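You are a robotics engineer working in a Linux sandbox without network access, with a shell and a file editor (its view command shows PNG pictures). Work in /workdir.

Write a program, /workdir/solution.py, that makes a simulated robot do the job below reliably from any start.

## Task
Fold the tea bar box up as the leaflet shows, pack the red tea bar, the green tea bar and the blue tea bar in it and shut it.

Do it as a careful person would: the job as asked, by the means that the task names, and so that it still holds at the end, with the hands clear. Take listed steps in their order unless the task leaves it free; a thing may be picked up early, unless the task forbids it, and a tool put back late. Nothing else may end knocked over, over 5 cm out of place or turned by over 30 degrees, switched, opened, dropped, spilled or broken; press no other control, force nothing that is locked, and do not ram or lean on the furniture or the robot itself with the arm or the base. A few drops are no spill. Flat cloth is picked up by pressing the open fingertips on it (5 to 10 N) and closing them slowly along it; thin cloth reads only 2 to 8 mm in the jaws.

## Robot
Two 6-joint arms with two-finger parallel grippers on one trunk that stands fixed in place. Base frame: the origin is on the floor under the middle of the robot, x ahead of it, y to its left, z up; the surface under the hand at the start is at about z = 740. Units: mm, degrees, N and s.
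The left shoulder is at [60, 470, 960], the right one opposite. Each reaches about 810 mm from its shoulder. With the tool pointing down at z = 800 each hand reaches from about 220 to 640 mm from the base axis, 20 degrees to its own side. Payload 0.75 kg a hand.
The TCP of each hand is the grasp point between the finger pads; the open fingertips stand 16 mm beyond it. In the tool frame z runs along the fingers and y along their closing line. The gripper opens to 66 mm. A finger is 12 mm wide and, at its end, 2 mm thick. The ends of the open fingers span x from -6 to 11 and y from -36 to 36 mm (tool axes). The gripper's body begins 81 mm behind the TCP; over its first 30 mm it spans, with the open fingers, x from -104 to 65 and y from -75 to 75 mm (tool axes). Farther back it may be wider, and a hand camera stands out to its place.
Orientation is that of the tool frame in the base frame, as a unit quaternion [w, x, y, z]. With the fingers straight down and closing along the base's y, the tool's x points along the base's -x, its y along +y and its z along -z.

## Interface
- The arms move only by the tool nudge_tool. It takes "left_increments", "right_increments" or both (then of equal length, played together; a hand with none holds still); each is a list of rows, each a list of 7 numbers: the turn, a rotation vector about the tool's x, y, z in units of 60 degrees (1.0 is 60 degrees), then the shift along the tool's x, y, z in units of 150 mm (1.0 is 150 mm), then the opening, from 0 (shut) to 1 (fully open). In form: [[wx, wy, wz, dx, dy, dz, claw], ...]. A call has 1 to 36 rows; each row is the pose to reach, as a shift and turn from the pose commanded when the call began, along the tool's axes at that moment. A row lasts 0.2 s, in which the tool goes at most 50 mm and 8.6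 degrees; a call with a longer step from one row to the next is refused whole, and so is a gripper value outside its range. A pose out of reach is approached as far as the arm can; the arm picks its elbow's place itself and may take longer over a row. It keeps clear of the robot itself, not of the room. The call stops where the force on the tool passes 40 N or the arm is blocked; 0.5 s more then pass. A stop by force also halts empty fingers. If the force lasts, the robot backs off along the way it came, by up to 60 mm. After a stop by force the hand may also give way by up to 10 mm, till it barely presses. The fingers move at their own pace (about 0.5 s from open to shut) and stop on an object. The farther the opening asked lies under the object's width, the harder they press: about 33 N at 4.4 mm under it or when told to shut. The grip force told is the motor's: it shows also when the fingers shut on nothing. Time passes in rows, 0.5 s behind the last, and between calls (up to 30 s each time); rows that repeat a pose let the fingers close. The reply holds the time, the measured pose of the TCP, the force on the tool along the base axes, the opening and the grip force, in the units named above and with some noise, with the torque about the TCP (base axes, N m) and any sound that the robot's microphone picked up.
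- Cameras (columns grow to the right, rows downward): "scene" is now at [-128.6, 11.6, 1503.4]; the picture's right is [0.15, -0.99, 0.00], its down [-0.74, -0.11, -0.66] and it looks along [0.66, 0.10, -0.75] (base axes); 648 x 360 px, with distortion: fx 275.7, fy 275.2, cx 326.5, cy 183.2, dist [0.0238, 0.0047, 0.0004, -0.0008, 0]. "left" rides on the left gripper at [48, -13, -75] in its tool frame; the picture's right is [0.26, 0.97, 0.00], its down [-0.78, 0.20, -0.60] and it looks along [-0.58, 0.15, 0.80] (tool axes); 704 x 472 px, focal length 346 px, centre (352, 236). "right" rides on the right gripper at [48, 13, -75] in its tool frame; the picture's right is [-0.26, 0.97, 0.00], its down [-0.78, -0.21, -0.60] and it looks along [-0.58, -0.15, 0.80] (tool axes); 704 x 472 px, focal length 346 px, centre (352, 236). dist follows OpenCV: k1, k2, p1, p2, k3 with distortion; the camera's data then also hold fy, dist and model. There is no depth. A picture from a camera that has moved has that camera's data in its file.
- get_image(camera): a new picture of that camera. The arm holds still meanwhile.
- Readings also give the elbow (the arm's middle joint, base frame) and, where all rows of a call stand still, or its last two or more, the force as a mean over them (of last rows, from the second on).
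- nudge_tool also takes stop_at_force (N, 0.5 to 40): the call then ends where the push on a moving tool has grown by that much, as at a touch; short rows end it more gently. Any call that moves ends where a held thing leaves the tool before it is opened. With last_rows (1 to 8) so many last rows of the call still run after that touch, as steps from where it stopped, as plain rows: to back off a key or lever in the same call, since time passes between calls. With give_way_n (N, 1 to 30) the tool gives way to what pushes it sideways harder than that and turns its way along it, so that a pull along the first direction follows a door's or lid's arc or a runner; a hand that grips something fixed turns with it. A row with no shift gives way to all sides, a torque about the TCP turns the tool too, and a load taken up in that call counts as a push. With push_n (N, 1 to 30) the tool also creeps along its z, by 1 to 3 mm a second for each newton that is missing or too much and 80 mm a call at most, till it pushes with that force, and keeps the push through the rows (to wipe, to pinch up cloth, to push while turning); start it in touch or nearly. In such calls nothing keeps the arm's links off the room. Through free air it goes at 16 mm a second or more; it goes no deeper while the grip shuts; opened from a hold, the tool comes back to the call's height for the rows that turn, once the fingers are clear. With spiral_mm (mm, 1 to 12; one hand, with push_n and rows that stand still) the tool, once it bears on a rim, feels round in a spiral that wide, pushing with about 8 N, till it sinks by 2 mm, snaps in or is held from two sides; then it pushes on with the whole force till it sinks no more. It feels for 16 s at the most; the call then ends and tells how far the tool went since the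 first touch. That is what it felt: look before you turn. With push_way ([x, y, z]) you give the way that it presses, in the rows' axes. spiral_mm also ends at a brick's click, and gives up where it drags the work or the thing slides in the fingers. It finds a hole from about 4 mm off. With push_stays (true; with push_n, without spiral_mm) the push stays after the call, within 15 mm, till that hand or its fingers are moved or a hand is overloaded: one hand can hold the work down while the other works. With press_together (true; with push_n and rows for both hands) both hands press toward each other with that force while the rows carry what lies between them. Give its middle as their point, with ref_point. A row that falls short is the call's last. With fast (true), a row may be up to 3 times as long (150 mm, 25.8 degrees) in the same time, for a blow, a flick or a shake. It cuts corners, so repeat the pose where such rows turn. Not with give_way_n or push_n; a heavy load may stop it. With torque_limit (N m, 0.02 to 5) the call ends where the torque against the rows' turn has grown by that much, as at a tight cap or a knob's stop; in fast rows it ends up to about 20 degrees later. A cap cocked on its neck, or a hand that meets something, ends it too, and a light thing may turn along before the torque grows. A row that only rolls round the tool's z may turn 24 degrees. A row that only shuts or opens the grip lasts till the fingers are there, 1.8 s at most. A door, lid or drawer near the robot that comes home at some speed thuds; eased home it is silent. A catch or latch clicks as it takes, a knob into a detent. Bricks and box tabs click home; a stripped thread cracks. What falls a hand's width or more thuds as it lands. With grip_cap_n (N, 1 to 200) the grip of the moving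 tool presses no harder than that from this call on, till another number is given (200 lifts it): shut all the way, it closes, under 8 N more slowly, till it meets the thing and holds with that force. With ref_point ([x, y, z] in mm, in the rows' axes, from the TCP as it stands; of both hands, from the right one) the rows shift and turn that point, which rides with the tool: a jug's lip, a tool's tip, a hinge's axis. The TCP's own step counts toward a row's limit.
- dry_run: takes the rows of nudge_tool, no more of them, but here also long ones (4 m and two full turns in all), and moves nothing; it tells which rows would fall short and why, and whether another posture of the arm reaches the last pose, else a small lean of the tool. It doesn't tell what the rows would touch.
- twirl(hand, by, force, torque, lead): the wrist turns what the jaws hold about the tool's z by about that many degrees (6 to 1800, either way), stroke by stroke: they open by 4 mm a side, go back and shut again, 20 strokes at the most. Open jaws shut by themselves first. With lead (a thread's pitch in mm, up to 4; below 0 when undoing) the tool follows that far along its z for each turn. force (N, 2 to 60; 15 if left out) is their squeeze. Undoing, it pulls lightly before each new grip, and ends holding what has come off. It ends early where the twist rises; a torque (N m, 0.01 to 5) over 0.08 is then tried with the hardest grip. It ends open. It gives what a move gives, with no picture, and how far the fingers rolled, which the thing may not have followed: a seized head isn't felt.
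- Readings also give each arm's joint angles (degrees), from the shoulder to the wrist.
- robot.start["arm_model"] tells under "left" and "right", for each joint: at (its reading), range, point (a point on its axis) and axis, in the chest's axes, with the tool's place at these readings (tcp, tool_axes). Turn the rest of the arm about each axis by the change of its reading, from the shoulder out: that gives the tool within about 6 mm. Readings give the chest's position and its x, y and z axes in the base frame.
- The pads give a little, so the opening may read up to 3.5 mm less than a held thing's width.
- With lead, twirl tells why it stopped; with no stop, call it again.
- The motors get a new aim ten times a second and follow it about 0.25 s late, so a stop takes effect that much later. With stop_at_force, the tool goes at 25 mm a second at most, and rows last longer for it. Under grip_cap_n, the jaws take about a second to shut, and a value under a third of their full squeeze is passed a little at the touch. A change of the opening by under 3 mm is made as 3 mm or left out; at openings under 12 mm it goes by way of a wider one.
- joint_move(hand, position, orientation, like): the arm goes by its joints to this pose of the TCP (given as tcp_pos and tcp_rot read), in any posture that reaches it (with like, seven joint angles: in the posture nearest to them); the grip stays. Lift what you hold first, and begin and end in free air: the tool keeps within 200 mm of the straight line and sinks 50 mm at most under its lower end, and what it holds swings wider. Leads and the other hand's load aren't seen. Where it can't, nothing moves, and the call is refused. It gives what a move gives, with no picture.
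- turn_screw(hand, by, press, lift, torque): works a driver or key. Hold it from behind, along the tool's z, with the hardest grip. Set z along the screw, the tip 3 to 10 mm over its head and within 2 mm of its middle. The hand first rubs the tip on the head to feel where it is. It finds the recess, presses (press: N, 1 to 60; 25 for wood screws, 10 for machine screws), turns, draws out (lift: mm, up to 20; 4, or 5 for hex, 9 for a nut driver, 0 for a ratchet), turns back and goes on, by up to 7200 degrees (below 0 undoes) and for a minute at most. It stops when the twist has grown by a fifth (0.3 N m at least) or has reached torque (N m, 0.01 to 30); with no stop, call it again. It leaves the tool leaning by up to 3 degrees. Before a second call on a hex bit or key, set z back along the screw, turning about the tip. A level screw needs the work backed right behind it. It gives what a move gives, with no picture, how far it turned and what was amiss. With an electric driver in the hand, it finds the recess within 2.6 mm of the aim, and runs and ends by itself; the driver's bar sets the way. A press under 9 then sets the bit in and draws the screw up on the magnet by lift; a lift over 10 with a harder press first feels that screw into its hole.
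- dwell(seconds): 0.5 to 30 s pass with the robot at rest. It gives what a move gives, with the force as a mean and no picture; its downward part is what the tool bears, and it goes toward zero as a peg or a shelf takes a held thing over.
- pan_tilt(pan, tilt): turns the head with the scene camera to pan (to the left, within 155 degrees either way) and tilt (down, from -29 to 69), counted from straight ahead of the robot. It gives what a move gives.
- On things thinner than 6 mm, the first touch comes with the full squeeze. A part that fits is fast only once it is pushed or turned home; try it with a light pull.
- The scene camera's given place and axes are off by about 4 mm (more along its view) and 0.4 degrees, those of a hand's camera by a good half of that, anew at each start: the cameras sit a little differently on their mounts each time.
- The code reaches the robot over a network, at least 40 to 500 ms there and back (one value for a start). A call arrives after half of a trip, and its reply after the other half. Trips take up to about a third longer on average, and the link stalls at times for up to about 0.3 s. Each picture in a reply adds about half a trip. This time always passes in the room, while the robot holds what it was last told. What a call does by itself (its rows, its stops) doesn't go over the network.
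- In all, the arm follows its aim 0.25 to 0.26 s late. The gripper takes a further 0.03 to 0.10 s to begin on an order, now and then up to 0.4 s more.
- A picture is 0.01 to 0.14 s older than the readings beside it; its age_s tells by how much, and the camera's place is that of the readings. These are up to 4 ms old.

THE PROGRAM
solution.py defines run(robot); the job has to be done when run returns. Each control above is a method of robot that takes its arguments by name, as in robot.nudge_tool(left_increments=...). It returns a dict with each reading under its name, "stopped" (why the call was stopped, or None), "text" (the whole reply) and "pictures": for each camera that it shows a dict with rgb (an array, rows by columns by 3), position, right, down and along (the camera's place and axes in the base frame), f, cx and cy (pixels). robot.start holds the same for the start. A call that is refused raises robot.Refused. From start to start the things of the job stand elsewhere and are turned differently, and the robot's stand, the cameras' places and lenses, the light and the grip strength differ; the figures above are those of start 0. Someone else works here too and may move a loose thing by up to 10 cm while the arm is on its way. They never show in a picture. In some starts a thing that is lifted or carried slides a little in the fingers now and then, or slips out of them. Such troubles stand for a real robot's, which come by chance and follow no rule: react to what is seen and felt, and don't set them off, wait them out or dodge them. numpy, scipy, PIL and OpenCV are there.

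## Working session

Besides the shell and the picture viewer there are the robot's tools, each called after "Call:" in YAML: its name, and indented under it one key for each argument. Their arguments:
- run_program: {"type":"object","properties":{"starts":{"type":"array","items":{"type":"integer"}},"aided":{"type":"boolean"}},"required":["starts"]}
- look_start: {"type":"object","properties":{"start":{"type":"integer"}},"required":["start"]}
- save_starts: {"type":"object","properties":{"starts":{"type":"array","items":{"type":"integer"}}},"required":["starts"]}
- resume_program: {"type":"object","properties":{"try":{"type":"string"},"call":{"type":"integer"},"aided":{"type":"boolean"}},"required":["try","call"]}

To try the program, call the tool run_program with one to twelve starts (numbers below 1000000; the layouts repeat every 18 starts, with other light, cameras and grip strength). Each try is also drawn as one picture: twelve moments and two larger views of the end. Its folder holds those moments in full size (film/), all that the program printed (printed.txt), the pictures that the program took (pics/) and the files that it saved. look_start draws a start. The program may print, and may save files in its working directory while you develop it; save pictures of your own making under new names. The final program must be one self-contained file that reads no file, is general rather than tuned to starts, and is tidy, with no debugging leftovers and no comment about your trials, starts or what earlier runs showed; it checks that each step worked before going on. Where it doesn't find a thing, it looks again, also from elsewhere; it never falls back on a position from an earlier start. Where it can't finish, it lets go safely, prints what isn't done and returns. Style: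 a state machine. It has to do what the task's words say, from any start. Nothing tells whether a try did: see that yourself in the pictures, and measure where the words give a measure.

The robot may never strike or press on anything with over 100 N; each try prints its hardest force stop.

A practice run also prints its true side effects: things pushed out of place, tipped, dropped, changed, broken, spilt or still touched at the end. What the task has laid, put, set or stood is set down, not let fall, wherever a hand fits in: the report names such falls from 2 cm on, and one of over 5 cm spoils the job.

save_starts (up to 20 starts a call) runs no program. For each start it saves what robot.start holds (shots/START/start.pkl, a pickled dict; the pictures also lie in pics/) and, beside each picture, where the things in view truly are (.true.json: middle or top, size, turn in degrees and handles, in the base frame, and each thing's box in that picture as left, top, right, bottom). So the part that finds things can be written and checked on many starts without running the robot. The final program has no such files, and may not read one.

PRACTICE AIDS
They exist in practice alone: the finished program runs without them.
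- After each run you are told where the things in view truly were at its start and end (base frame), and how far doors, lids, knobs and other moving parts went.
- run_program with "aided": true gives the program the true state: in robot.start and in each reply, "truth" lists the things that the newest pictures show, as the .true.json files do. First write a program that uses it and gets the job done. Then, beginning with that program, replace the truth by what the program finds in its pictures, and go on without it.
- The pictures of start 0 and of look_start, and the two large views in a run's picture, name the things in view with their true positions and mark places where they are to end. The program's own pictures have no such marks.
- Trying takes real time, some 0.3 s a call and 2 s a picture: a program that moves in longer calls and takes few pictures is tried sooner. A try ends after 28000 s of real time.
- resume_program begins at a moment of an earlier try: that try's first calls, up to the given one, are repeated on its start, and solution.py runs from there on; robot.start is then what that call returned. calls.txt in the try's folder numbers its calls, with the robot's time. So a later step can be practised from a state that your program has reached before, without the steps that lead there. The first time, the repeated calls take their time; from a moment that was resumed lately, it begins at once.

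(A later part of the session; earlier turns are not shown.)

```bash
cd /workdir; ls; wc -l src/*.py dev/*.py; cat src/a_motion.py
```

```text
__pycache__
dev
pics
runs
shots
solution.py
src
start0
   349 src/a_motion.py
   166 src/b_things.py
   327 src/c_vision.py
   177 src/d_hands.py
   547 src/e_job.py
    32 dev/base.py
    64 dev/box.py
    82 dev/e1.py
   196 dev/e2.py
   289 dev/e3.py
    74 dev/exp.py
    53 dev/fake.py
    77 dev/fake2.py
    53 dev/flat.py
    30 dev/kin.py
    13 dev/l.py
    23 dev/lib.py
    16 dev/mont.py
   327 dev/motion.py
     3 dev/r.py
   114 dev/wrap.py
  3012 total
"""Folds the tea bar box, packs the three tea bars in it and shuts it.

The program fits a model of the box to its pictures. That tells where the box lies, how far each crease is folded
and, at the outset, by how much the arms and cameras are off. A state machine (Job) takes the box through the
leaflet's steps, looks at it after each, and repeats a step that has not worked. Lengths are in mm, angles in degrees.
"""
from collections import Counter, namedtuple

import cv2
import numpy as np
from scipy.ndimage import gaussian_filter1d
from scipy.spatial.transform import Rotation

HANDS = ("left", "right")
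TABLE_Z = 740.0
X, Y, Z = np.eye(3)
FULL_OPENING = 66.0
TIP = 16.0


class Trouble(Exception):
    """A step did not go as it should."""


# ------------------------------------------------------------------ poses

def vec(*v):
    return np.array(v, float)


def unit(v):
    v = np.asarray(v, float)
    return v / np.linalg.norm(v)


def sin(degrees):
    return np.sin(np.radians(degrees))


def cos(degrees):
    return np.cos(np.radians(degrees))


def heading(degrees):
    return vec(cos(degrees), sin(degrees))


def turn(v):
    """Rotation matrix of a rotation vector given in degrees."""
    x, y, z = v
    a = (x * x + y * y + z * z) ** 0.5
    if a < 1e-10:
        return np.eye(3)
    k = np.array([[0, -z, y], [z, 0, -x], [-y, x, 0]]) / a
    return np.eye(3) + sin(a) * k + (1 - cos(a)) * k @ k


def turn_of(R):
    """Rotation vector, in degrees, of a rotation matrix."""
    return np.degrees(cv2.Rodrigues(np.ascontiguousarray(R))[0].ravel()) if np.trace(R) < 2.99 \
        else np.degrees([R[2, 1] - R[1, 2], R[0, 2] - R[2, 0], R[1, 0] - R[0, 1]]) / 2


class Pose:
    """A rigid placement."""

    def __init__(self, p=(0, 0, 0), R=None):
        self.p = np.array(p, float)
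        self.R = np.eye(3) if R is None else R

    def __matmul__(self, other):
        if isinstance(other, Pose):
            return Pose(self.p + self.R @ other.p, self.R @ other.R)
        return np.asarray(other, float) @ self.R.T + self.p

    def inverse(self):
        return Pose(-self.R.T @ self.p, self.R.T)

    def shifted(self, d):
        return Pose(self.p + d, self.R)


def tool_axes(along, closing):
    """Tool orientation with the fingers along one direction and the closing line nearest to another."""
    z = unit(along)
    y = unit(closing - z * np.dot(closing, z))
    return np.array([np.cross(y, z), y, z]).T


def lying(place, height=TABLE_Z):
    """The frame of a thing that lies flat at a place given as x, y and yaw."""
    return Pose([*place[:2], height], turn(Z * place[2]))


# ------------------------------------------------------------------ arms

Step = namedtuple("Step", "q way command opening")


class Arm:
    """Kinematics of one arm, with its calibration and its joints' sag and friction."""

    JOINTS = [0, 1, 3, 4, 5, 6]
    EASY = np.array([45, 40, 60, 0, 70, 50])  # a posture in the middle of the work
    GIVE = np.array([0.5, 0.2, 0.25, 1.2, 0.35, 0.0])  # degrees per N m

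    def __init__(self, start, hand):
        self.hand = hand
        self.side = s = 1 if hand == "left" else -1
        self.range = np.array(start["arm_model"][hand]["range"])[self.JOINTS]
        self.points = np.array([[60, 470 * s, 912], [60, 470 * s, 960], [119.55, 470 * s, 1260],
                                [119.55, 470 * s, 1460], [119.55, 470 * s, 1560], [119.55, 470 * s, 1664.7]])
        self.axes = np.array([-s * Z, Y, Y, -s * Z, Y, -s * Z])
        self.tcp = vec(119.55, 470 * s, 1759.75)
        self.offset = np.zeros(6)
        self.lag = np.zeros((2, 6))
        self.way = np.zeros(6)
        self.opening = FULL_OPENING
        self.push = np.zeros(3)
        self.strain = np.zeros(6)
        self.take_reading(start)
        self.aim = self.q.copy()
        self.command = self.forward(self.q)

    def forward(self, q, jacobian=False):
        R, t = np.eye(3), np.zeros(3)
        points, axes = np.empty((6, 3)), np.empty((6, 3))
        for i in range(6):
            points[i], axes[i] = R @ self.points[i] + t, R @ self.axes[i]
            R = R @ turn(self.axes[i] * q[i])
            t = points[i] - R @ self.points[i]
        pose = Pose(R @ self.tcp + t, R)
        if jacobian:
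            return pose, np.r_[np.radians(np.cross(axes, pose.p - points).T), axes.T]
        return pose

    def inverse(self, pose, near):
        """The joint angles for a pose that lie nearest to the given ones, or None if it is out of reach."""
        s, upper, fore, crook = self.side, np.hypot(59.55, 300), 300.0, np.degrees(np.arctan2(59.55, 300))
        x, y, z = pose.p - 199.75 * pose.R[:, 2] - self.points[1]
        bend = (x * x + y * y + z * z - upper ** 2 - fore ** 2) / (2 * upper * fore)
        if abs(bend) > 0.997:
            return None
        bend = np.degrees(np.arccos(bend))
        waist = np.degrees(np.arctan2(y, x))
        lean = np.degrees(np.arctan2(np.hypot(x, y), z) - np.arctan2(fore * sin(bend), upper + fore * cos(bend)))
        M = (turn(Z * waist) @ turn(Y * (lean + bend))).T @ pose.R
        best = None
        for flip in (1, -1):
            wrist = np.degrees([-s * np.arctan2(flip * M[1, 2], flip * M[0, 2]), flip * np.arccos(np.clip(M[2, 2], -1, 1)),
                                -s * np.arctan2(flip * M[2, 1], -flip * M[2, 0])])
            q = np.r_[-s * waist, lean - crook, bend + crook, wrist]
            if (q > self.range[:, 0] + 3).all() and (q < self.range[:, 1] - 3).all():
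                if best is None or abs(q - near).sum() < abs(best - near).sum():
                    best = q
        return best

    def take_reading(self, reply):
        w, x, y, z = reply[self.hand + "_tcp_rot"]
        read = Pose(reply[self.hand + "_tcp_pos"], Rotation.from_quat([x, y, z, w]).as_matrix())
        q = np.array(reply[self.hand + "_joint angles"])[self.JOINTS]
        now, J = self.forward(q, True)
        self.q = q + J[:3].T @ np.linalg.solve(J[:3] @ J[:3].T + 4 * np.eye(3), read.p - now.p)
        self.read = read
        self.force = np.array(reply[self.hand + "_force"])
        self.width = reply[self.hand + "_grip_width"]

    @property
    def pose(self):
        """Where the tool truly is."""
        return self.forward(self.q + self.offset)

    @property
    def target(self):
        """Where the tool is meant to be."""
        return self.forward(self.aim + self.offset)

    @property
    def miss(self):
        """From where the fingertips are meant to be to where they are."""
        return self.pose @ (TIP * Z) - self.target @ (TIP * Z)

    def expected_lag(self, q, way):
        """By how much the joints come to rest off their command after moving the given ways."""
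        reach = np.hypot(*(self.forward(q).p - self.points[0])[:2]) / 550
        sag = vec(0, 1.22 * reach, 0.55, 0.05, 0.15, 0)
        band = vec(0.28, 0.76 * reach ** 0.5, 0.45, 0.15, 0.15, 0.25)
        return sag - band * way + self.lag[0] * (1 - way) / 2 + self.lag[1] * (1 + way) / 2

    def learn_lag(self, before):
        """Corrects the expected lag by what was left over after a move through free air."""
        rest = self.q - self.aim
        for j in range(6):
            if (self.q[j] - before[j]) * self.way[j] > 0.1 and abs(rest[j]) < 1.5:
                self.lag[int(self.way[j] > 0), j] += (0.5 if j < 3 else 0.3) * rest[j]

    def command_for(self, q, way):
        """The pose to command so that the joints come to rest at q and the fingertips press with self.push."""
        pose, J = self.forward(q, True)
        torque = (np.degrees(J[:3].T @ self.push) + J[3:].T @ np.cross(TIP * pose.R[:, 2], self.push)) / 1000
        return self.forward(q - self.expected_lag(q, way) + self.GIVE * torque + self.strain)

    def steps(self, poses, openings, pushes=None):
        """The steps that take the tool through true poses."""
        q, way, steps, first = self.aim, self.way.copy(), [], None
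        for pose, opening, self.push in zip(poses, openings, pushes or [self.push] * len(poses)):
            new = self.inverse(pose, q + self.offset)
            if new is None or abs(new - self.offset - q).max() > 60:
                raise Trouble(f"the {self.hand} hand can't reach {np.round(pose.p)}")
            new -= self.offset
            way = np.where(abs(new - q) > 0.01, np.sign(new - q), way)
            if self.push[2] < -1:
                way = np.where(abs(new - q) > 0.03, way, 0) * [1, 0, 1, 1, 1, 1] + [0, 1, 0, 0, 0, 0]
            q = new
            first = first or Step(self.aim, way, self.command_for(self.aim, way), self.opening)
            steps.append(Step(q, way, self.command_for(q, way), float(opening)))
        return [first] + steps

    def row(self, step):
        move = self.command.inverse() @ step.command
        return [*(turn_of(move.R) / 60).tolist(), *(move.p / 150).tolist(), step.opening / FULL_OPENING]


def blend(a, b, t, pivot=0 * Z):
    """The pose at the share t of the way from a to b, with the tool point `pivot` going in a straight line."""
    R = turn(turn_of(b.R @ a.R.T) * t) @ a.R
    return Pose((a @ pivot) * (1 - t) + (b @ pivot) * t - R @ pivot, R)


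def between(a, b, mm, degrees, pivot=0 * Z):
    """Evenly spaced poses from a to b, without a."""
    way = max(np.linalg.norm(b @ pivot - a @ pivot), np.linalg.norm(b.p - a.p))
    n = int(max(1, np.ceil(way / mm), np.ceil(np.linalg.norm(turn_of(b.R @ a.R.T)) / degrees)))
    return [blend(a, b, k / n, pivot) for k in range(1, n + 1)]


class Mover:
    """Plays paths of true tool poses on the robot."""

    def __init__(self, robot):
        self.robot = robot
        self.reply = robot.start
        self.clicks = 0
        self.arms = {hand: Arm(robot.start, hand) for hand in HANDS}

    def note(self, reply):
        self.reply = reply
        self.clicks += reply["text"].count("click")
        for arm in self.arms.values():
            arm.take_reading(reply)

    def jump(self, hand, pose):
        """Goes to a pose by the joints, which also makes the commanded pose known."""
        arm = self.arms[hand]
        q = arm.inverse(pose, Arm.EASY)
        if q is None:
            raise Trouble(f"the {hand} hand can't reach {np.round(pose.p)}")
        q -= arm.offset
        way = np.where(abs(q - arm.q) > 0.3, np.sign(q - arm.q), 0)
        command = arm.forward(q - arm.expected_lag(q, way))
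        x, y, z, w = Rotation.from_matrix(command.R).as_quat()
        self.note(self.robot.joint_move(hand=hand, position=command.p.tolist(), orientation=[w, x, y, z],
                                        like=np.insert(q, 2, 0).tolist()))
        arm.aim, arm.way, arm.command = q, way, command

    def within_limits(self, steps, fast):
        """Splits the steps that are too long for one row."""
        limits = (120, 24) if fast else (47, 8.2)
        fine = {hand: [] for hand in steps}
        last = {hand: self.arms[hand].command for hand in steps}
        for row in zip(*steps.values()):
            row = dict(zip(steps, row))
            parts = max(len(between(last[hand], step.command, *limits)) for hand, step in row.items())
            for hand, step in row.items():
                fine[hand] += [step._replace(command=blend(last[hand], step.command, k / parts))
                               for k in range(1, parts + 1)]
                last[hand] = step.command
        return fine

    def send(self, steps, **options):
        """Plays the steps of each hand, one a row; returns why it stopped, or None."""
        count = max(map(len, steps.values()))
        steps = {hand: path + path[-1:] * (count - len(path)) for hand, path in steps.items()}
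        steps = self.within_limits(steps, options.get("fast"))
        for first in range(0, max(map(len, steps.values())), 36):
            part = {hand: path[first:first + 36] for hand, path in steps.items()}
            rows = {hand + "_increments": [self.arms[hand].row(step) for step in part[hand]] for hand in part}
            self.note(self.robot.nudge_tool(**rows, **options))
            stop = self.reply["stopped"] or ("out of reach" in self.reply["text"] and "out of reach") or None
            for hand in part:
                arm = self.arms[hand]
                arm.aim, arm.way, arm.command, arm.opening = part[hand][-1]
                if stop:
                    arm.aim, arm.way, arm.command = arm.q.copy(), np.zeros(6), arm.read
            if self.reply["stopped"]:
                self.restore([hand for hand in HANDS if hand not in part])
            if stop:
                return stop
        return None

    def restore(self, hands):
        """A stop makes both arms' commands equal to their readings: this sends the idle ones their aims again."""
        for hand in hands:
            arm, reply = self.arms[hand], self.reply
            arm.command = arm.read
            if arm.push.any():
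                step = arm.steps([arm.target], [arm.opening])[-1]
                self.note(self.robot.nudge_tool(**{hand + "_increments": [arm.row(step)]}))
                arm.command, self.reply = step.command, reply

    def play(self, hand, poses, openings=None, pushes=None, free=False, **options):
        """Plays one pose a row, with one opening for all rows or one for each."""
        arm, before = self.arms[hand], self.arms[hand].q
        openings = np.broadcast_to(arm.opening if openings is None else openings, len(poses))
        stop = self.send({hand: arm.steps(poses, openings, pushes)}, **options)
        if free and not stop:
            arm.learn_lag(before)
        return stop

    def settle(self, *hands, within=0.8):
        """Trims free hands onto their targets, joint by joint."""
        for _ in range(4):
            steps = {}
            for hand in hands:
                arm = self.arms[hand]
                if np.linalg.norm(arm.miss) > within:
                    miss = arm.aim - arm.q
                    way = np.where(abs(miss) > [0.04, 0.04, 0.05, 0.12, 0.12, 0.3], np.sign(miss), 0)
                    steps[hand] = [Step(arm.aim, way, arm.command_for(arm.aim, way), arm.opening)]
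            if not steps:
                return
            self.send(steps)
            for hand in steps:
                arm = self.arms[hand]
                for j in np.flatnonzero(arm.way):
                    arm.lag[int(arm.way[j] > 0), j] += 0.8 * np.clip(arm.q[j] - arm.aim[j], -0.5, 0.5)

    def stiffen(self, hand, limit):
        """Makes up for what a load has bent the joints by, as long as the force stays under the limit."""
        arm = self.arms[hand]
        if np.linalg.norm(arm.force) < limit:
            arm.strain = arm.strain + 0.8 * np.clip(arm.aim - arm.q, -1.2, 1.2)

    def go(self, hand, *poses, mm=30, degrees=7, opening=None, **options):
        """Takes a hand through the poses on straight lines."""
        rows = [self.arms[hand].target]
        for pose in poses:
            rows += between(rows[-1], pose, mm, degrees, TIP * Z)
        return self.play(hand, rows[1:], opening, **options)
```

```bash
cd /workdir; cat src/b_things.py src/c_vision.py
```

```text
# ------------------------------------------------------------------ things

Panel = namedtuple("Panel", "parent hinge outward outline")
Contour = namedtuple("Contour", "owner points along outward")
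CARD = 3.0
BAR = vec(85, 38, 18)


def mirrored(half):
    return half + [(-x, y) for x, y in half[::-1]]


def blank_panels():
    """The panels of the flat blank. x runs along the front wall, y from the front wall to the lid."""
    panels = {
        "base": Panel(None, None, None, mirrored([(86.5, -71.6), (86.5, 71.6)])),
        "front wall": Panel("base", (0, -71.6), -Y, mirrored([(87.5, -116.6), (87.5, -71.6)])),
        "wall top": Panel("front wall", (0, -116.6), -Y, mirrored([(83.5, -123.4), (83.5, -116.6)])),
        "inner wall": Panel("wall top", (0, -123.4), -Y, mirrored(
            [(30, -165.5), (32, -168.5), (62, -168.5), (64, -165.5), (80.5, -165.5), (83.5, -123.4)])),
        "back wall": Panel("base", (0, 71.6), Y, mirrored([(86.5, 71.6), (86.5, 116.6)])),
        "lid": Panel("back wall", (0, 116.6), Y, mirrored([(82, 116.6), (82, 249.2)])),
        "flap": Panel("lid", (0, 249.2), Y, mirrored([(77.5, 249.2), (65, 286)])),
    }
    for end, s in (("near", -1), ("far", 1)):
        for name, parent, hinge, outward, outline in (
                (" side", "base", (86.5, 0), s * X, [(86.5, -68.2), (131.5, -68.2), (131.5, 68.2), (86.5, 68.2)]),
                (" front ear", end + " side", (109, -68.2), -Y,
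                 [(89, -126), (120, -126), (130, -107), (130, -68.2), (89, -68.2)]),
                (" back ear", end + " side", (109, 68.2), Y,
                 [(89.6, 68.2), (130, 68.2), (130, 100), (120, 120.7), (89.6, 120.7)]),
                (" wing", "lid", (82, 183), s * X, [(82, 123.3), (89, 125), (96, 129.5), (103, 137), (111, 148),
                                                    (119, 163), (119, 229), (82, 243)])):
            outline = [(s * x, y) for x, y in outline][::s]
            panels[end + name] = Panel(parent, (s * hinge[0], hinge[1]), outward, outline)
    return panels


PANELS = blank_panels()


def spaced(a, b, gap=6.0):
    """Points along a line, clear of its ends."""
    length = np.linalg.norm(b - a)
    return np.linspace(a, b, int(length / gap) + 2)[1:-1]


class Slabs:
    """A thing made of flat slabs, each a counterclockwise outline with a thickness and a frame."""

    def __init__(self, outlines, thickness):
        self.outlines = [np.c_[outline, np.zeros(len(outline))] for outline in outlines]
        self.thickness = thickness
        rim = [(k, point, unit(b - a)) for k, outline in enumerate(self.outlines)
               for a, b in zip(outline, np.roll(outline, -1, 0)) for point in spaced(a, b)]
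        self.owner, self.points, self.along = map(np.array, zip(*rim))

    def contour(self, frames, eye):
        """The points of the slabs' edges that bound each slab as seen from the eye."""
        eyes = np.array([frame.inverse() @ eye for frame in frames])[self.owner]
        outward = np.cross(self.along, Z)
        facing = ((eyes - self.points) * outward).sum(1) > 0
        parts = []
        for seen, z, way in ((eyes[:, 2] > self.thickness, self.thickness, Z), (eyes[:, 2] < 0, 0, -Z)):
            edge = seen != facing
            parts.append((self.owner[edge], self.points[edge] + z * Z, self.along[edge], outward[edge] + way))
        return Contour(*map(np.concatenate, zip(*parts)))

    def polygons(self, frames):
        """Polygons that together cover the slabs from any side."""
        for frame, outline in zip(frames, self.outlines):
            low, high = frame @ outline, frame @ (outline + self.thickness * Z)
            yield low
            yield high
            yield from np.stack([low, high, np.roll(high, 1, 0), np.roll(low, 1, 0)], 1)


class Box:
    """Where the box lies and how far each crease is folded."""

    shape = Slabs([panel.outline for panel in PANELS.values()], CARD)
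    colour = "card"

    def __init__(self, place, angles=None):
        self.place = np.array(place, float)
        self.angles = dict(angles or dict.fromkeys(list(PANELS)[1:], 0.0))

    @property
    def pose(self):
        return lying(self.place)

    def panel_poses(self, angles=None):
        """For each panel, what takes points of the flat blank to where the panel has them."""
        poses = {"base": self.pose}
        for name, angle in {**self.angles, **(angles or {})}.items():
            panel = PANELS[name]
            poses[name] = poses[panel.parent]
            if angle:
                R, hinge = turn(vec(panel.outward[1], -panel.outward[0], 0) * angle), vec(*panel.hinge, CARD / 2)
                poses[name] = poses[name] @ Pose(hinge - R @ hinge, R)
        return poses

    def frames(self):
        return list(self.panel_poses().values())

    def profile(self, names, angles, y, depth=0.0):
        """Where a line of the blank lies, out from and above the first of a run of creases, at those angles."""
        point = self.panel_poses(dict(zip(names, angles)))[names[-1]] @ vec(0, y, depth)
        return (self.crease(names[0]).inverse() @ point)[[0, 2]]

    def crease(self, name, along=0.0):
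        """The frame of a crease: x out along the unfolded panel, y along the crease, z to the inner face."""
        panel = PANELS[name]
        R = np.array([panel.outward, np.cross(Z, panel.outward), Z]).T
        return self.panel_poses()[panel.parent] @ Pose(vec(*panel.hinge, 0) + R[:, 1] * along, R)


class Bar:
    """A tea bar that lies flat; x runs along it."""

    shape = Slabs([mirrored([(BAR[0] / 2, -BAR[1] / 2), (BAR[0] / 2, BAR[1] / 2)])], BAR[2])

    def __init__(self, colour, place, floor=TABLE_Z):
        self.colour, self.place, self.floor = colour, np.array(place, float), floor

    @property
    def pose(self):
        return lying(self.place, self.floor)

    @property
    def corners(self):
        return self.pose @ self.shape.outlines[0]

    def frames(self):
        return [self.pose]


class Fingers:
    """The ends of a hand's fully open fingers, as its own camera sees them."""

    colour = "dark"
    EDGES = (((7.95, 35.65, 16), (12.1, 44.05, -4), (1, 1, 0)),
             ((-1.75, 33, 16), (7.95, 33, 16), (0, -1, 1)),
             ((-1.75, 33, 16), (-8.9, 34.95, -4), (-1, -1, 0)))

    def __init__(self, view):
        self.view = view
        self.shape = self

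    def frames(self):
        return [self.view.tool]

    @staticmethod
    def contour(frames, eye):
        edge = []
        for s in (1, -1):
            for a, b, outward in Fingers.EDGES:
                a, b, outward = np.array([a, b, outward]) * [1, s, 1]
                edge += [(0, point, unit(b - a), outward) for point in spaced(a, b, 2.0)]
        return Contour(*map(np.array, zip(*edge)))

    @staticmethod
    def polygons(frames):
        return []


# ------------------------------------------------------------------ seeing

Unknown = namedtuple("Unknown", "holder key expected spread")
Trace = namedtuple("Trace", "view thing owner points planes weight")

HEAD_TILT = 52
CLEAR_Y = -180.0  # the box is worked on to the left of this line
PLAN_STEP = 4.0
PLAN_X, PLAN_Y = np.arange(100, 840, PLAN_STEP), np.arange(-460, 800, PLAN_STEP)
PLAN = np.stack(np.meshgrid(PLAN_X, PLAN_Y, [TABLE_Z], indexing="ij"), -1)[:, :, 0]
WORK_TOP = (abs(PLAN[..., 0] - 450) < 200) & (abs(PLAN[..., 1] - 100) < 450)


def sample(image, pixels):
    """An image's values between its pixels; 0 outside it."""
    u, v = np.moveaxis(pixels.astype(np.float32), -1, 0)
    return cv2.remap(image.astype(np.float32), u, v, cv2.INTER_LINEAR).reshape(u.shape + image.shape[2:])


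def painted(size, polygons):
    """A mask of the given polygons."""
    mask = np.zeros(size, np.uint8)
    for polygon in polygons:
        cv2.fillPoly(mask, [np.round(np.clip(polygon, -3000, 3000) * 8).astype(np.int32)], 1, shift=3)
    return mask


class Camera:
    """What is known of a camera: how far it sits off its given place, and the table's tint in it."""

    def __init__(self, arm=None):
        self.arm = arm
        self.mount = np.zeros(6)
        self.tint = None

    def unknowns(self):
        """Its mount's turn and shift and, on an arm, the errors of the joint readings."""
        found = [Unknown(self.mount, k, 0, s) for k, s in enumerate([0.35] * 3 + [3.0] * 3)]
        if self.arm:
            found += [Unknown(self.arm.offset, k, 0, s) for k, s in enumerate([1.0, 0.6, 0.6, 2.5, 2.0, 3.0])]
        return found


class View:
    """One picture, with its pixels sorted by colour."""

    def __init__(self, camera, picture):
        self.camera, arm = camera, camera.arm
        self.focal = vec(picture["f"], picture.get("fy", picture["f"]))
        self.centre = vec(picture["cx"], picture["cy"]) - 0.5
        self.distortion = picture.get("dist")
        self.seat = Pose(picture["position"], turn(turn_of(np.array([picture[k] for k in ("right", "down", "along")]).T)))
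        if arm:
            self.q = arm.q.copy()
            self.seat = arm.forward(self.q).inverse() @ self.seat
        self.sort(cv2.GaussianBlur(picture["rgb"].astype(np.float32), (0, 0), 0.9 if arm else 0.6) + 4)

    def sort(self, rgb):
        """Sorts the pixels by their tint against the pale green of the table."""
        light, tint = rgb.mean(2), np.log(rgb[..., :2] / rgb[..., 1:])
        if self.camera.tint is None:
            top = sample(np.dstack([tint, light]), self.pixels(PLAN))[WORK_TOP]
            top = top[(top[:, 0] < 0.01) & (top[:, 2] > 0.6 * np.percentile(top[:, 2], 95))]
            self.camera.tint = np.median(top[:, :2], 0)
        red, yellow = np.moveaxis(tint - self.camera.tint, 2, 0)
        greyness, bright = 0.435 * red - 0.9 * yellow, np.percentile(light, 85)
        self.light = light
        self.masks = {
            "table": (abs(red - 0.02) < 0.13) & (abs(yellow) < 0.14) & (greyness < 0.12) & (light > 0.3 * bright),
            "card": (abs(red - 0.38) < 0.22) & (abs(greyness + 0.07) < 0.17) & (light > 0.22 * bright),
            "dark": light < 0.5 * bright,
        }
        print_size = np.ones((9, 9) if self.camera.arm else (3, 3))
        for colour, mask in (("red", (red > 0.62) & (red > 6 * yellow + 0.3)),
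                             ("green", (yellow - red > 0.26) & (red < -0.1)),
                             ("blue", (yellow + red < -0.22) & (yellow < -0.23))):
            mask = (mask & (light > 0.18 * bright)).astype(np.uint8)
            self.masks[colour] = cv2.morphologyEx(mask, cv2.MORPH_CLOSE, print_size) > 0
        self.greenness = rgb[..., 1] * np.exp(self.camera.tint[0] + 0.31) - rgb[..., 0]

    @property
    def tool(self):
        return self.camera.arm.forward(self.q + self.camera.arm.offset)

    @property
    def pose(self):
        mount = Pose(self.camera.mount[3:], turn(self.camera.mount[:3]))
        return self.tool @ mount @ self.seat if self.camera.arm else self.seat @ mount

    def pixels(self, points):
        local = self.pose.inverse() @ points
        p = np.clip(local[..., :2] / np.maximum(local[..., 2:], 1.0), -4, 4)
        if self.distortion is not None:
            k1, k2, p1, p2, k3 = self.distortion
            r, xy = (p * p).sum(-1, keepdims=True), p.prod(-1, keepdims=True)
            p = p * (1 + r * (k1 + r * (k2 + r * k3))) + 2 * xy * [p1, p2] + (r + 2 * p * p) * [p2, p1]
        return p * self.focal + self.centre

    def plan(self, image, height=0.0):
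        """An image as seen from straight above, for things at that height over the table."""
        return sample(image, self.pixels(PLAN + height * Z))

    def shadow(self, thing):
        """The polygons of the table that a thing hides."""
        eye = self.pose.p
        for polygon in thing.shape.polygons(thing.frames()):
            yield (eye + (polygon - eye) * (eye[2] - TABLE_Z) / np.maximum(eye[2] - polygon[:, 2:], 10))[:, :2]

    def cover(self, thing):
        """The pixels that a thing should cover."""
        polygons = list(thing.shape.polygons(thing.frames()))
        if not polygons:
            return np.zeros(self.light.shape, np.uint8)
        ends = np.cumsum([len(polygon) for polygon in polygons])[:-1]
        return painted(self.light.shape, np.split(self.pixels(np.concatenate(polygons)), ends))

    def contrast(self, colour):
        """The pixels inside a thing of that colour, those around it, and an image that rises from one to the other."""
        if colour == "card":
            return self.masks["card"], self.masks["table"], self.greenness
        if colour == "dark":
            return self.masks["dark"], ~self.masks["dark"], self.light
        return self.masks[colour], self.masks["card"] | self.masks["table"], 60.0 * ~self.masks[colour]

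    def trace(self, thing, reach):
        """Pairs the points of a thing's outline with the edges seen up to `reach` mm from them."""
        eye, frames = self.pose, thing.frames()
        owner, local, along, outward = thing.shape.contour(frames, eye.p)
        points = placed(frames, owner, local)
        along, outward = (placed(frames, owner, local + way) - points for way in (along, outward))
        across = np.cross(along, points - eye.p)
        across *= np.sign((across * outward).sum(1, keepdims=True)) / np.linalg.norm(across, axis=1, keepdims=True)
        grain = np.linalg.norm(points - eye.p, axis=1, keepdims=True) / self.focal[0]
        step = np.minimum(grain / 2, 0.75)
        margin, count = 8, int(reach / np.median(step))
        offsets = np.arange(-count - margin, count + margin + 1) * step
        pixels = self.pixels(points[:, None] + across[:, None] * offsets[..., None])
        inside, around, image = self.contrast(thing.colour)
        rise = np.gradient(gaussian_filter1d(sample(image, pixels), 1.5), axis=1)[:, margin:-margin]
        rise *= (sample(inside, pixels)[:, :-2 * margin] > 0.5) & (sample(around, pixels)[:, 2 * margin:] > 0.5)
        offsets = offsets[:, margin:-margin]
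        best = np.argmax(rise * (1 - 0.5 * abs(offsets) / reach), 1)[:, None]
        seen = points + across * np.take_along_axis(offsets, best, 1)
        free = sample(self.cover(thing), self.pixels(points + across * np.maximum(5, 1.6 * grain))[None])[0] < 0.5
        good = free & (np.take_along_axis(rise, best, 1)[:, 0] > 1.0) & (abs(best[:, 0] - count) < count)
        planes = np.cross(along, seen - eye.p) @ eye.R
        planes /= np.linalg.norm(planes, axis=1, keepdims=True)
        return Trace(self, thing, owner[good], local[good], planes[good], 1 / (0.5 + 0.4 * grain[good, 0]))


def placed(frames, owner, points):
    """Points given in their owners' frames, in the base frame."""
    R, p = np.array([frame.R for frame in frames]), np.array([frame.p for frame in frames])
    return np.einsum("nij,nj->ni", R[owner], points) + p[owner]


def misses(traces):
    """How far each traced point lies from its edge, in units of the error to be expected."""
    eyes = {view: view.pose.inverse() for view in {trace.view for trace in traces}}
    frames = {thing: thing.frames() for thing in {trace.thing for trace in traces}}
    return np.concatenate([((eyes[t.view] @ placed(frames[t.thing], t.owner, t.points)) * t.planes).sum(1) * t.weight
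                           for t in traces])


def adjust(sightings, unknowns, reaches):
    """Changes the unknowns till the outlines of the things fit the views; returns how many points fit."""
    expected, spread = np.array([(u.expected, u.spread) for u in unknowns], float).T
    for reach in reaches:
        traces = [view.trace(thing, reach) for view, thing in sightings]
        now, off = np.array([u.holder[u.key] for u in unknowns]), misses(traces)
        slopes = []
        for u, value in zip(unknowns, now):
            u.holder[u.key] = value + 0.02
            slopes.append((misses(traces) - off) / 0.02)
            u.holder[u.key] = value
        slopes, change = np.array(slopes), np.zeros(len(now))
        for scale in np.geomspace(reach, max(reach / 8, 0.8), 8):
            weighted = slopes * 0.25 / (1 + ((off + change @ slopes) / scale) ** 2) * min(1, 6 / reach) ** 2
            change = np.linalg.solve(weighted @ slopes.T + np.diag(spread ** -2),
                                     (expected - now) / spread ** 2 - weighted @ off)
        for u, value in zip(unknowns, now + change):
            u.holder[u.key] = value
    return int((abs(misses(traces)) < 1.5).sum())


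def place_unknowns(thing, spread=30.0):
    return [Unknown(thing.place, k, thing.place[k], spread) for k in range(3)]


def search(view, thing, yaws, loyalty=0.0):
    """Moves a thing to where on the table it best fits a view, with a bonus for staying; returns how well it fits."""
    inside, around, _ = view.contrast(thing.colour)
    half = int(1.5 * abs(thing.shape.points).max() / PLAN_STEP) + 8
    evidence = cv2.copyMakeBorder(view.plan(np.dstack([inside, around])), *[half] * 4, cv2.BORDER_CONSTANT)
    old = thing.place.copy()
    near = loyalty * (np.linalg.norm(PLAN[..., :2] - old[:2], axis=2) < 7)
    best = 0, old
    for thing.place[2] in yaws:
        cover = painted((2 * half + 1,) * 2, [((polygon - thing.place[:2]) / PLAN_STEP + half)[:, ::-1]
                                              for polygon in view.shadow(thing)]).astype(np.float32)
        pattern = np.dstack([2 * cover - cv2.dilate(cover, np.ones((9, 9))), -cover]) / cover.sum()
        scores = cv2.matchTemplate(evidence, pattern, cv2.TM_CCORR) + near * (abs(thing.place[2] - old[2]) < 5)
        _, score, _, (j, i) = cv2.minMaxLoc(scores)
        if score > best[0]:
            best = score, (PLAN_X[i], PLAN_Y[j], thing.place[2])
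    thing.place[:] = best[1]
    return best[0]


def search_fold(views, box, name):
    """Sets a crease to the angle at which the box covers the most card and the least table in the views."""
    expected, scores = box.angles[name], {}
    evidence = [(view.masks["card"].astype(float) - view.masks["table"])
                * (np.linalg.norm(view.pose.p - box.pose.p) / view.focal[0]) ** 2 for view in views]
    for box.angles[name] in np.arange(expected % 5 - 55, 125, 5):
        angle = box.angles[name]
        scores[angle] = sum(e[view.cover(box) > 0].sum() for view, e in zip(views, evidence)) - 3 * abs(angle - expected)
    box.angles[name] = max(scores, key=scores.get)


def free_spot(view, bar, shoulder):
    """The cost of sliding a bar clear of the box's work place to where it can be taken, and the place to slide it to."""
    def cells(points):
        return ((points[..., :2] - PLAN[0, 0, :2]) / PLAN_STEP)[..., ::-1]

    own = cv2.dilate(painted(PLAN.shape[:2], map(cells, view.shadow(bar))), np.ones((5, 5)))
    blocked = cv2.morphologyEx(((view.plan(view.masks["table"]) < 0.5) & (own == 0)).astype(np.float32),
                               cv2.MORPH_OPEN, np.ones((3, 3)))
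    corners = (bar.corners - bar.pose.p)[:, :2]
    foot = painted((45, 45), [corners[:, ::-1] / PLAN_STEP + 22]).astype(np.float32)
    touching, crowding = (cv2.filter2D(blocked, -1, cv2.dilate(foot, np.ones((k, k)))) for k in (3, 15))
    goals = PLAN[::2, ::2, :2].reshape(-1, 2)
    goals = goals[(goals[:, 0] > 290) & (goals[:, 1] + corners[:, 1].max() < CLEAR_Y - 18)
                  & (abs(np.linalg.norm(goals - shoulder[:2], axis=1) - 430) < 115)]
    ways = cells(np.linspace(bar.place[:2], goals, 20))
    length = np.linalg.norm(goals - bar.place[:2], axis=1)
    cost = length * (1 + 0.5 * sample(touching, ways).mean(0)) + 6 * sample(crowding, ways[-1:])[0]
    return cost.min() - length[cost.argmin()], vec(*goals[cost.argmin()], bar.place[2])


class Eyes:
    """Takes the pictures and keeps what they have shown."""

    def __init__(self, robot, hands):
        self.robot, self.hands = robot, hands
        self.cameras = {"scene": Camera(), **{hand: Camera(arm) for hand, arm in hands.arms.items()}}
        self.flat_sightings = []

    def look(self, name):
        reply = self.robot.get_image(camera=name)
        self.hands.note(reply)
        return View(self.cameras[name], reply["pictures"][name])

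    def scene_views(self):
        """Views of the table with the head straight on and then, as long as more are asked for, turned aside."""
        yield self.look("scene")
        for pan in (25, -25):
            self.robot.pan_tilt(pan=pan, tilt=HEAD_TILT)
            view = self.look("scene")
            self.robot.pan_tilt(pan=0, tilt=HEAD_TILT)
            yield view

    def find_blank(self):
        """The flat blank, and the view that shows it."""
        for view in self.scene_views():
            box = Box([400, 50, 0])
            if search(view, box, range(-90, 91, 4)) > 0.3:
                adjust([(view, box)], place_unknowns(box), (12, 6, 4))
                return box, view
        raise Trouble("the flat box is not to be seen")

    def calibrate(self, box, views):
        """Fits the arms' and the cameras' errors to these and all earlier views of the flat blank."""
        blank = Box(box.place)
        self.flat_sightings += [(view, blank) for view in views]
        fingers = [(view, Fingers(view)) for view in views if view.camera.arm]
        known = {name: camera.unknowns() for name, camera in self.cameras.items()}
        places = [u for b in {b: 0 for _, b in self.flat_sightings} for u in place_unknowns(b)]
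        adjust(fingers, [u for hand in HANDS for u in known[hand][3:6]], (7, 3))
        if len(self.flat_sightings) == len(views):
            joints = [u for hand in HANDS for u in known[hand][6:]]
            adjust(self.flat_sightings, places + known["scene"] + joints, (45, 32, 22, 14, 9))
        adjust(self.flat_sightings + fingers, places + sum(known.values(), []), (6, 4, 3, 2))
        box.place[:] = blank.place
        for hand in HANDS:
            off = misses([view.trace(blank, 5) for view in views if view.camera is self.cameras[hand]])
            if (abs(off) < 1.5).sum() < max(60, 0.7 * len(off)):
                self.flat_sightings.clear()
                raise Trouble(f"the {hand} hand's pictures do not fit the flat box")

    def inspect(self, box, folds=(), hands=()):
        """Brings the box's place up to date, and its folds, of which those named may be far from what is expected."""
        views = [self.look(name) for name in ("scene", *hands)]
        expected, old = dict(box.angles), box.place.copy()
        for name in folds:
            search_fold(views, box, name)
        if search(views[0], box, old[2] + np.arange(-30, 31, 3), loyalty=0.04) < 0.2:
            box.place[:] = old
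            raise Trouble("the box is not to be seen")
        if np.linalg.norm(box.place[:2] - old[:2]) < 7 and abs(box.place[2] - old[2]) < 5:
            box.place[:] = old
        else:
            box.angles.update(expected)
            for name in folds:
                search_fold(views, box, name)
        angles = [Unknown(box.angles, name, angle, 10 if name in folds else 3)
                  for name, angle in box.angles.items() if angle or name in folds]
        adjust([(view, box) for view in views], place_unknowns(box, 8) + angles, (9, 6, 4, 3))
        return views

    def find_bar(self, colour, views):
        """The bar of that colour as the first of the views that shows it has it, or None."""
        for view in views:
            bar = Bar(colour, [420, -200, 0])
            if search(view, bar, range(0, 180, 15)) > 0.1 and search(view, bar, range(0, 180, 6)) > 0.27:
                adjust([(view, bar)], place_unknowns(bar), (12, 6, 4))
                return bar
        return None


def clutter_in(view):
    """The plan of what stands on the far part of the table besides the box and the bars."""
    other = ~np.any(list(view.masks.values()), 0)
    return cv2.morphologyEx((view.plan(other) > 0.5).astype(np.uint8), cv2.MORPH_OPEN, np.ones((5, 5))) \
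        * (PLAN[..., 0] > 400)
```

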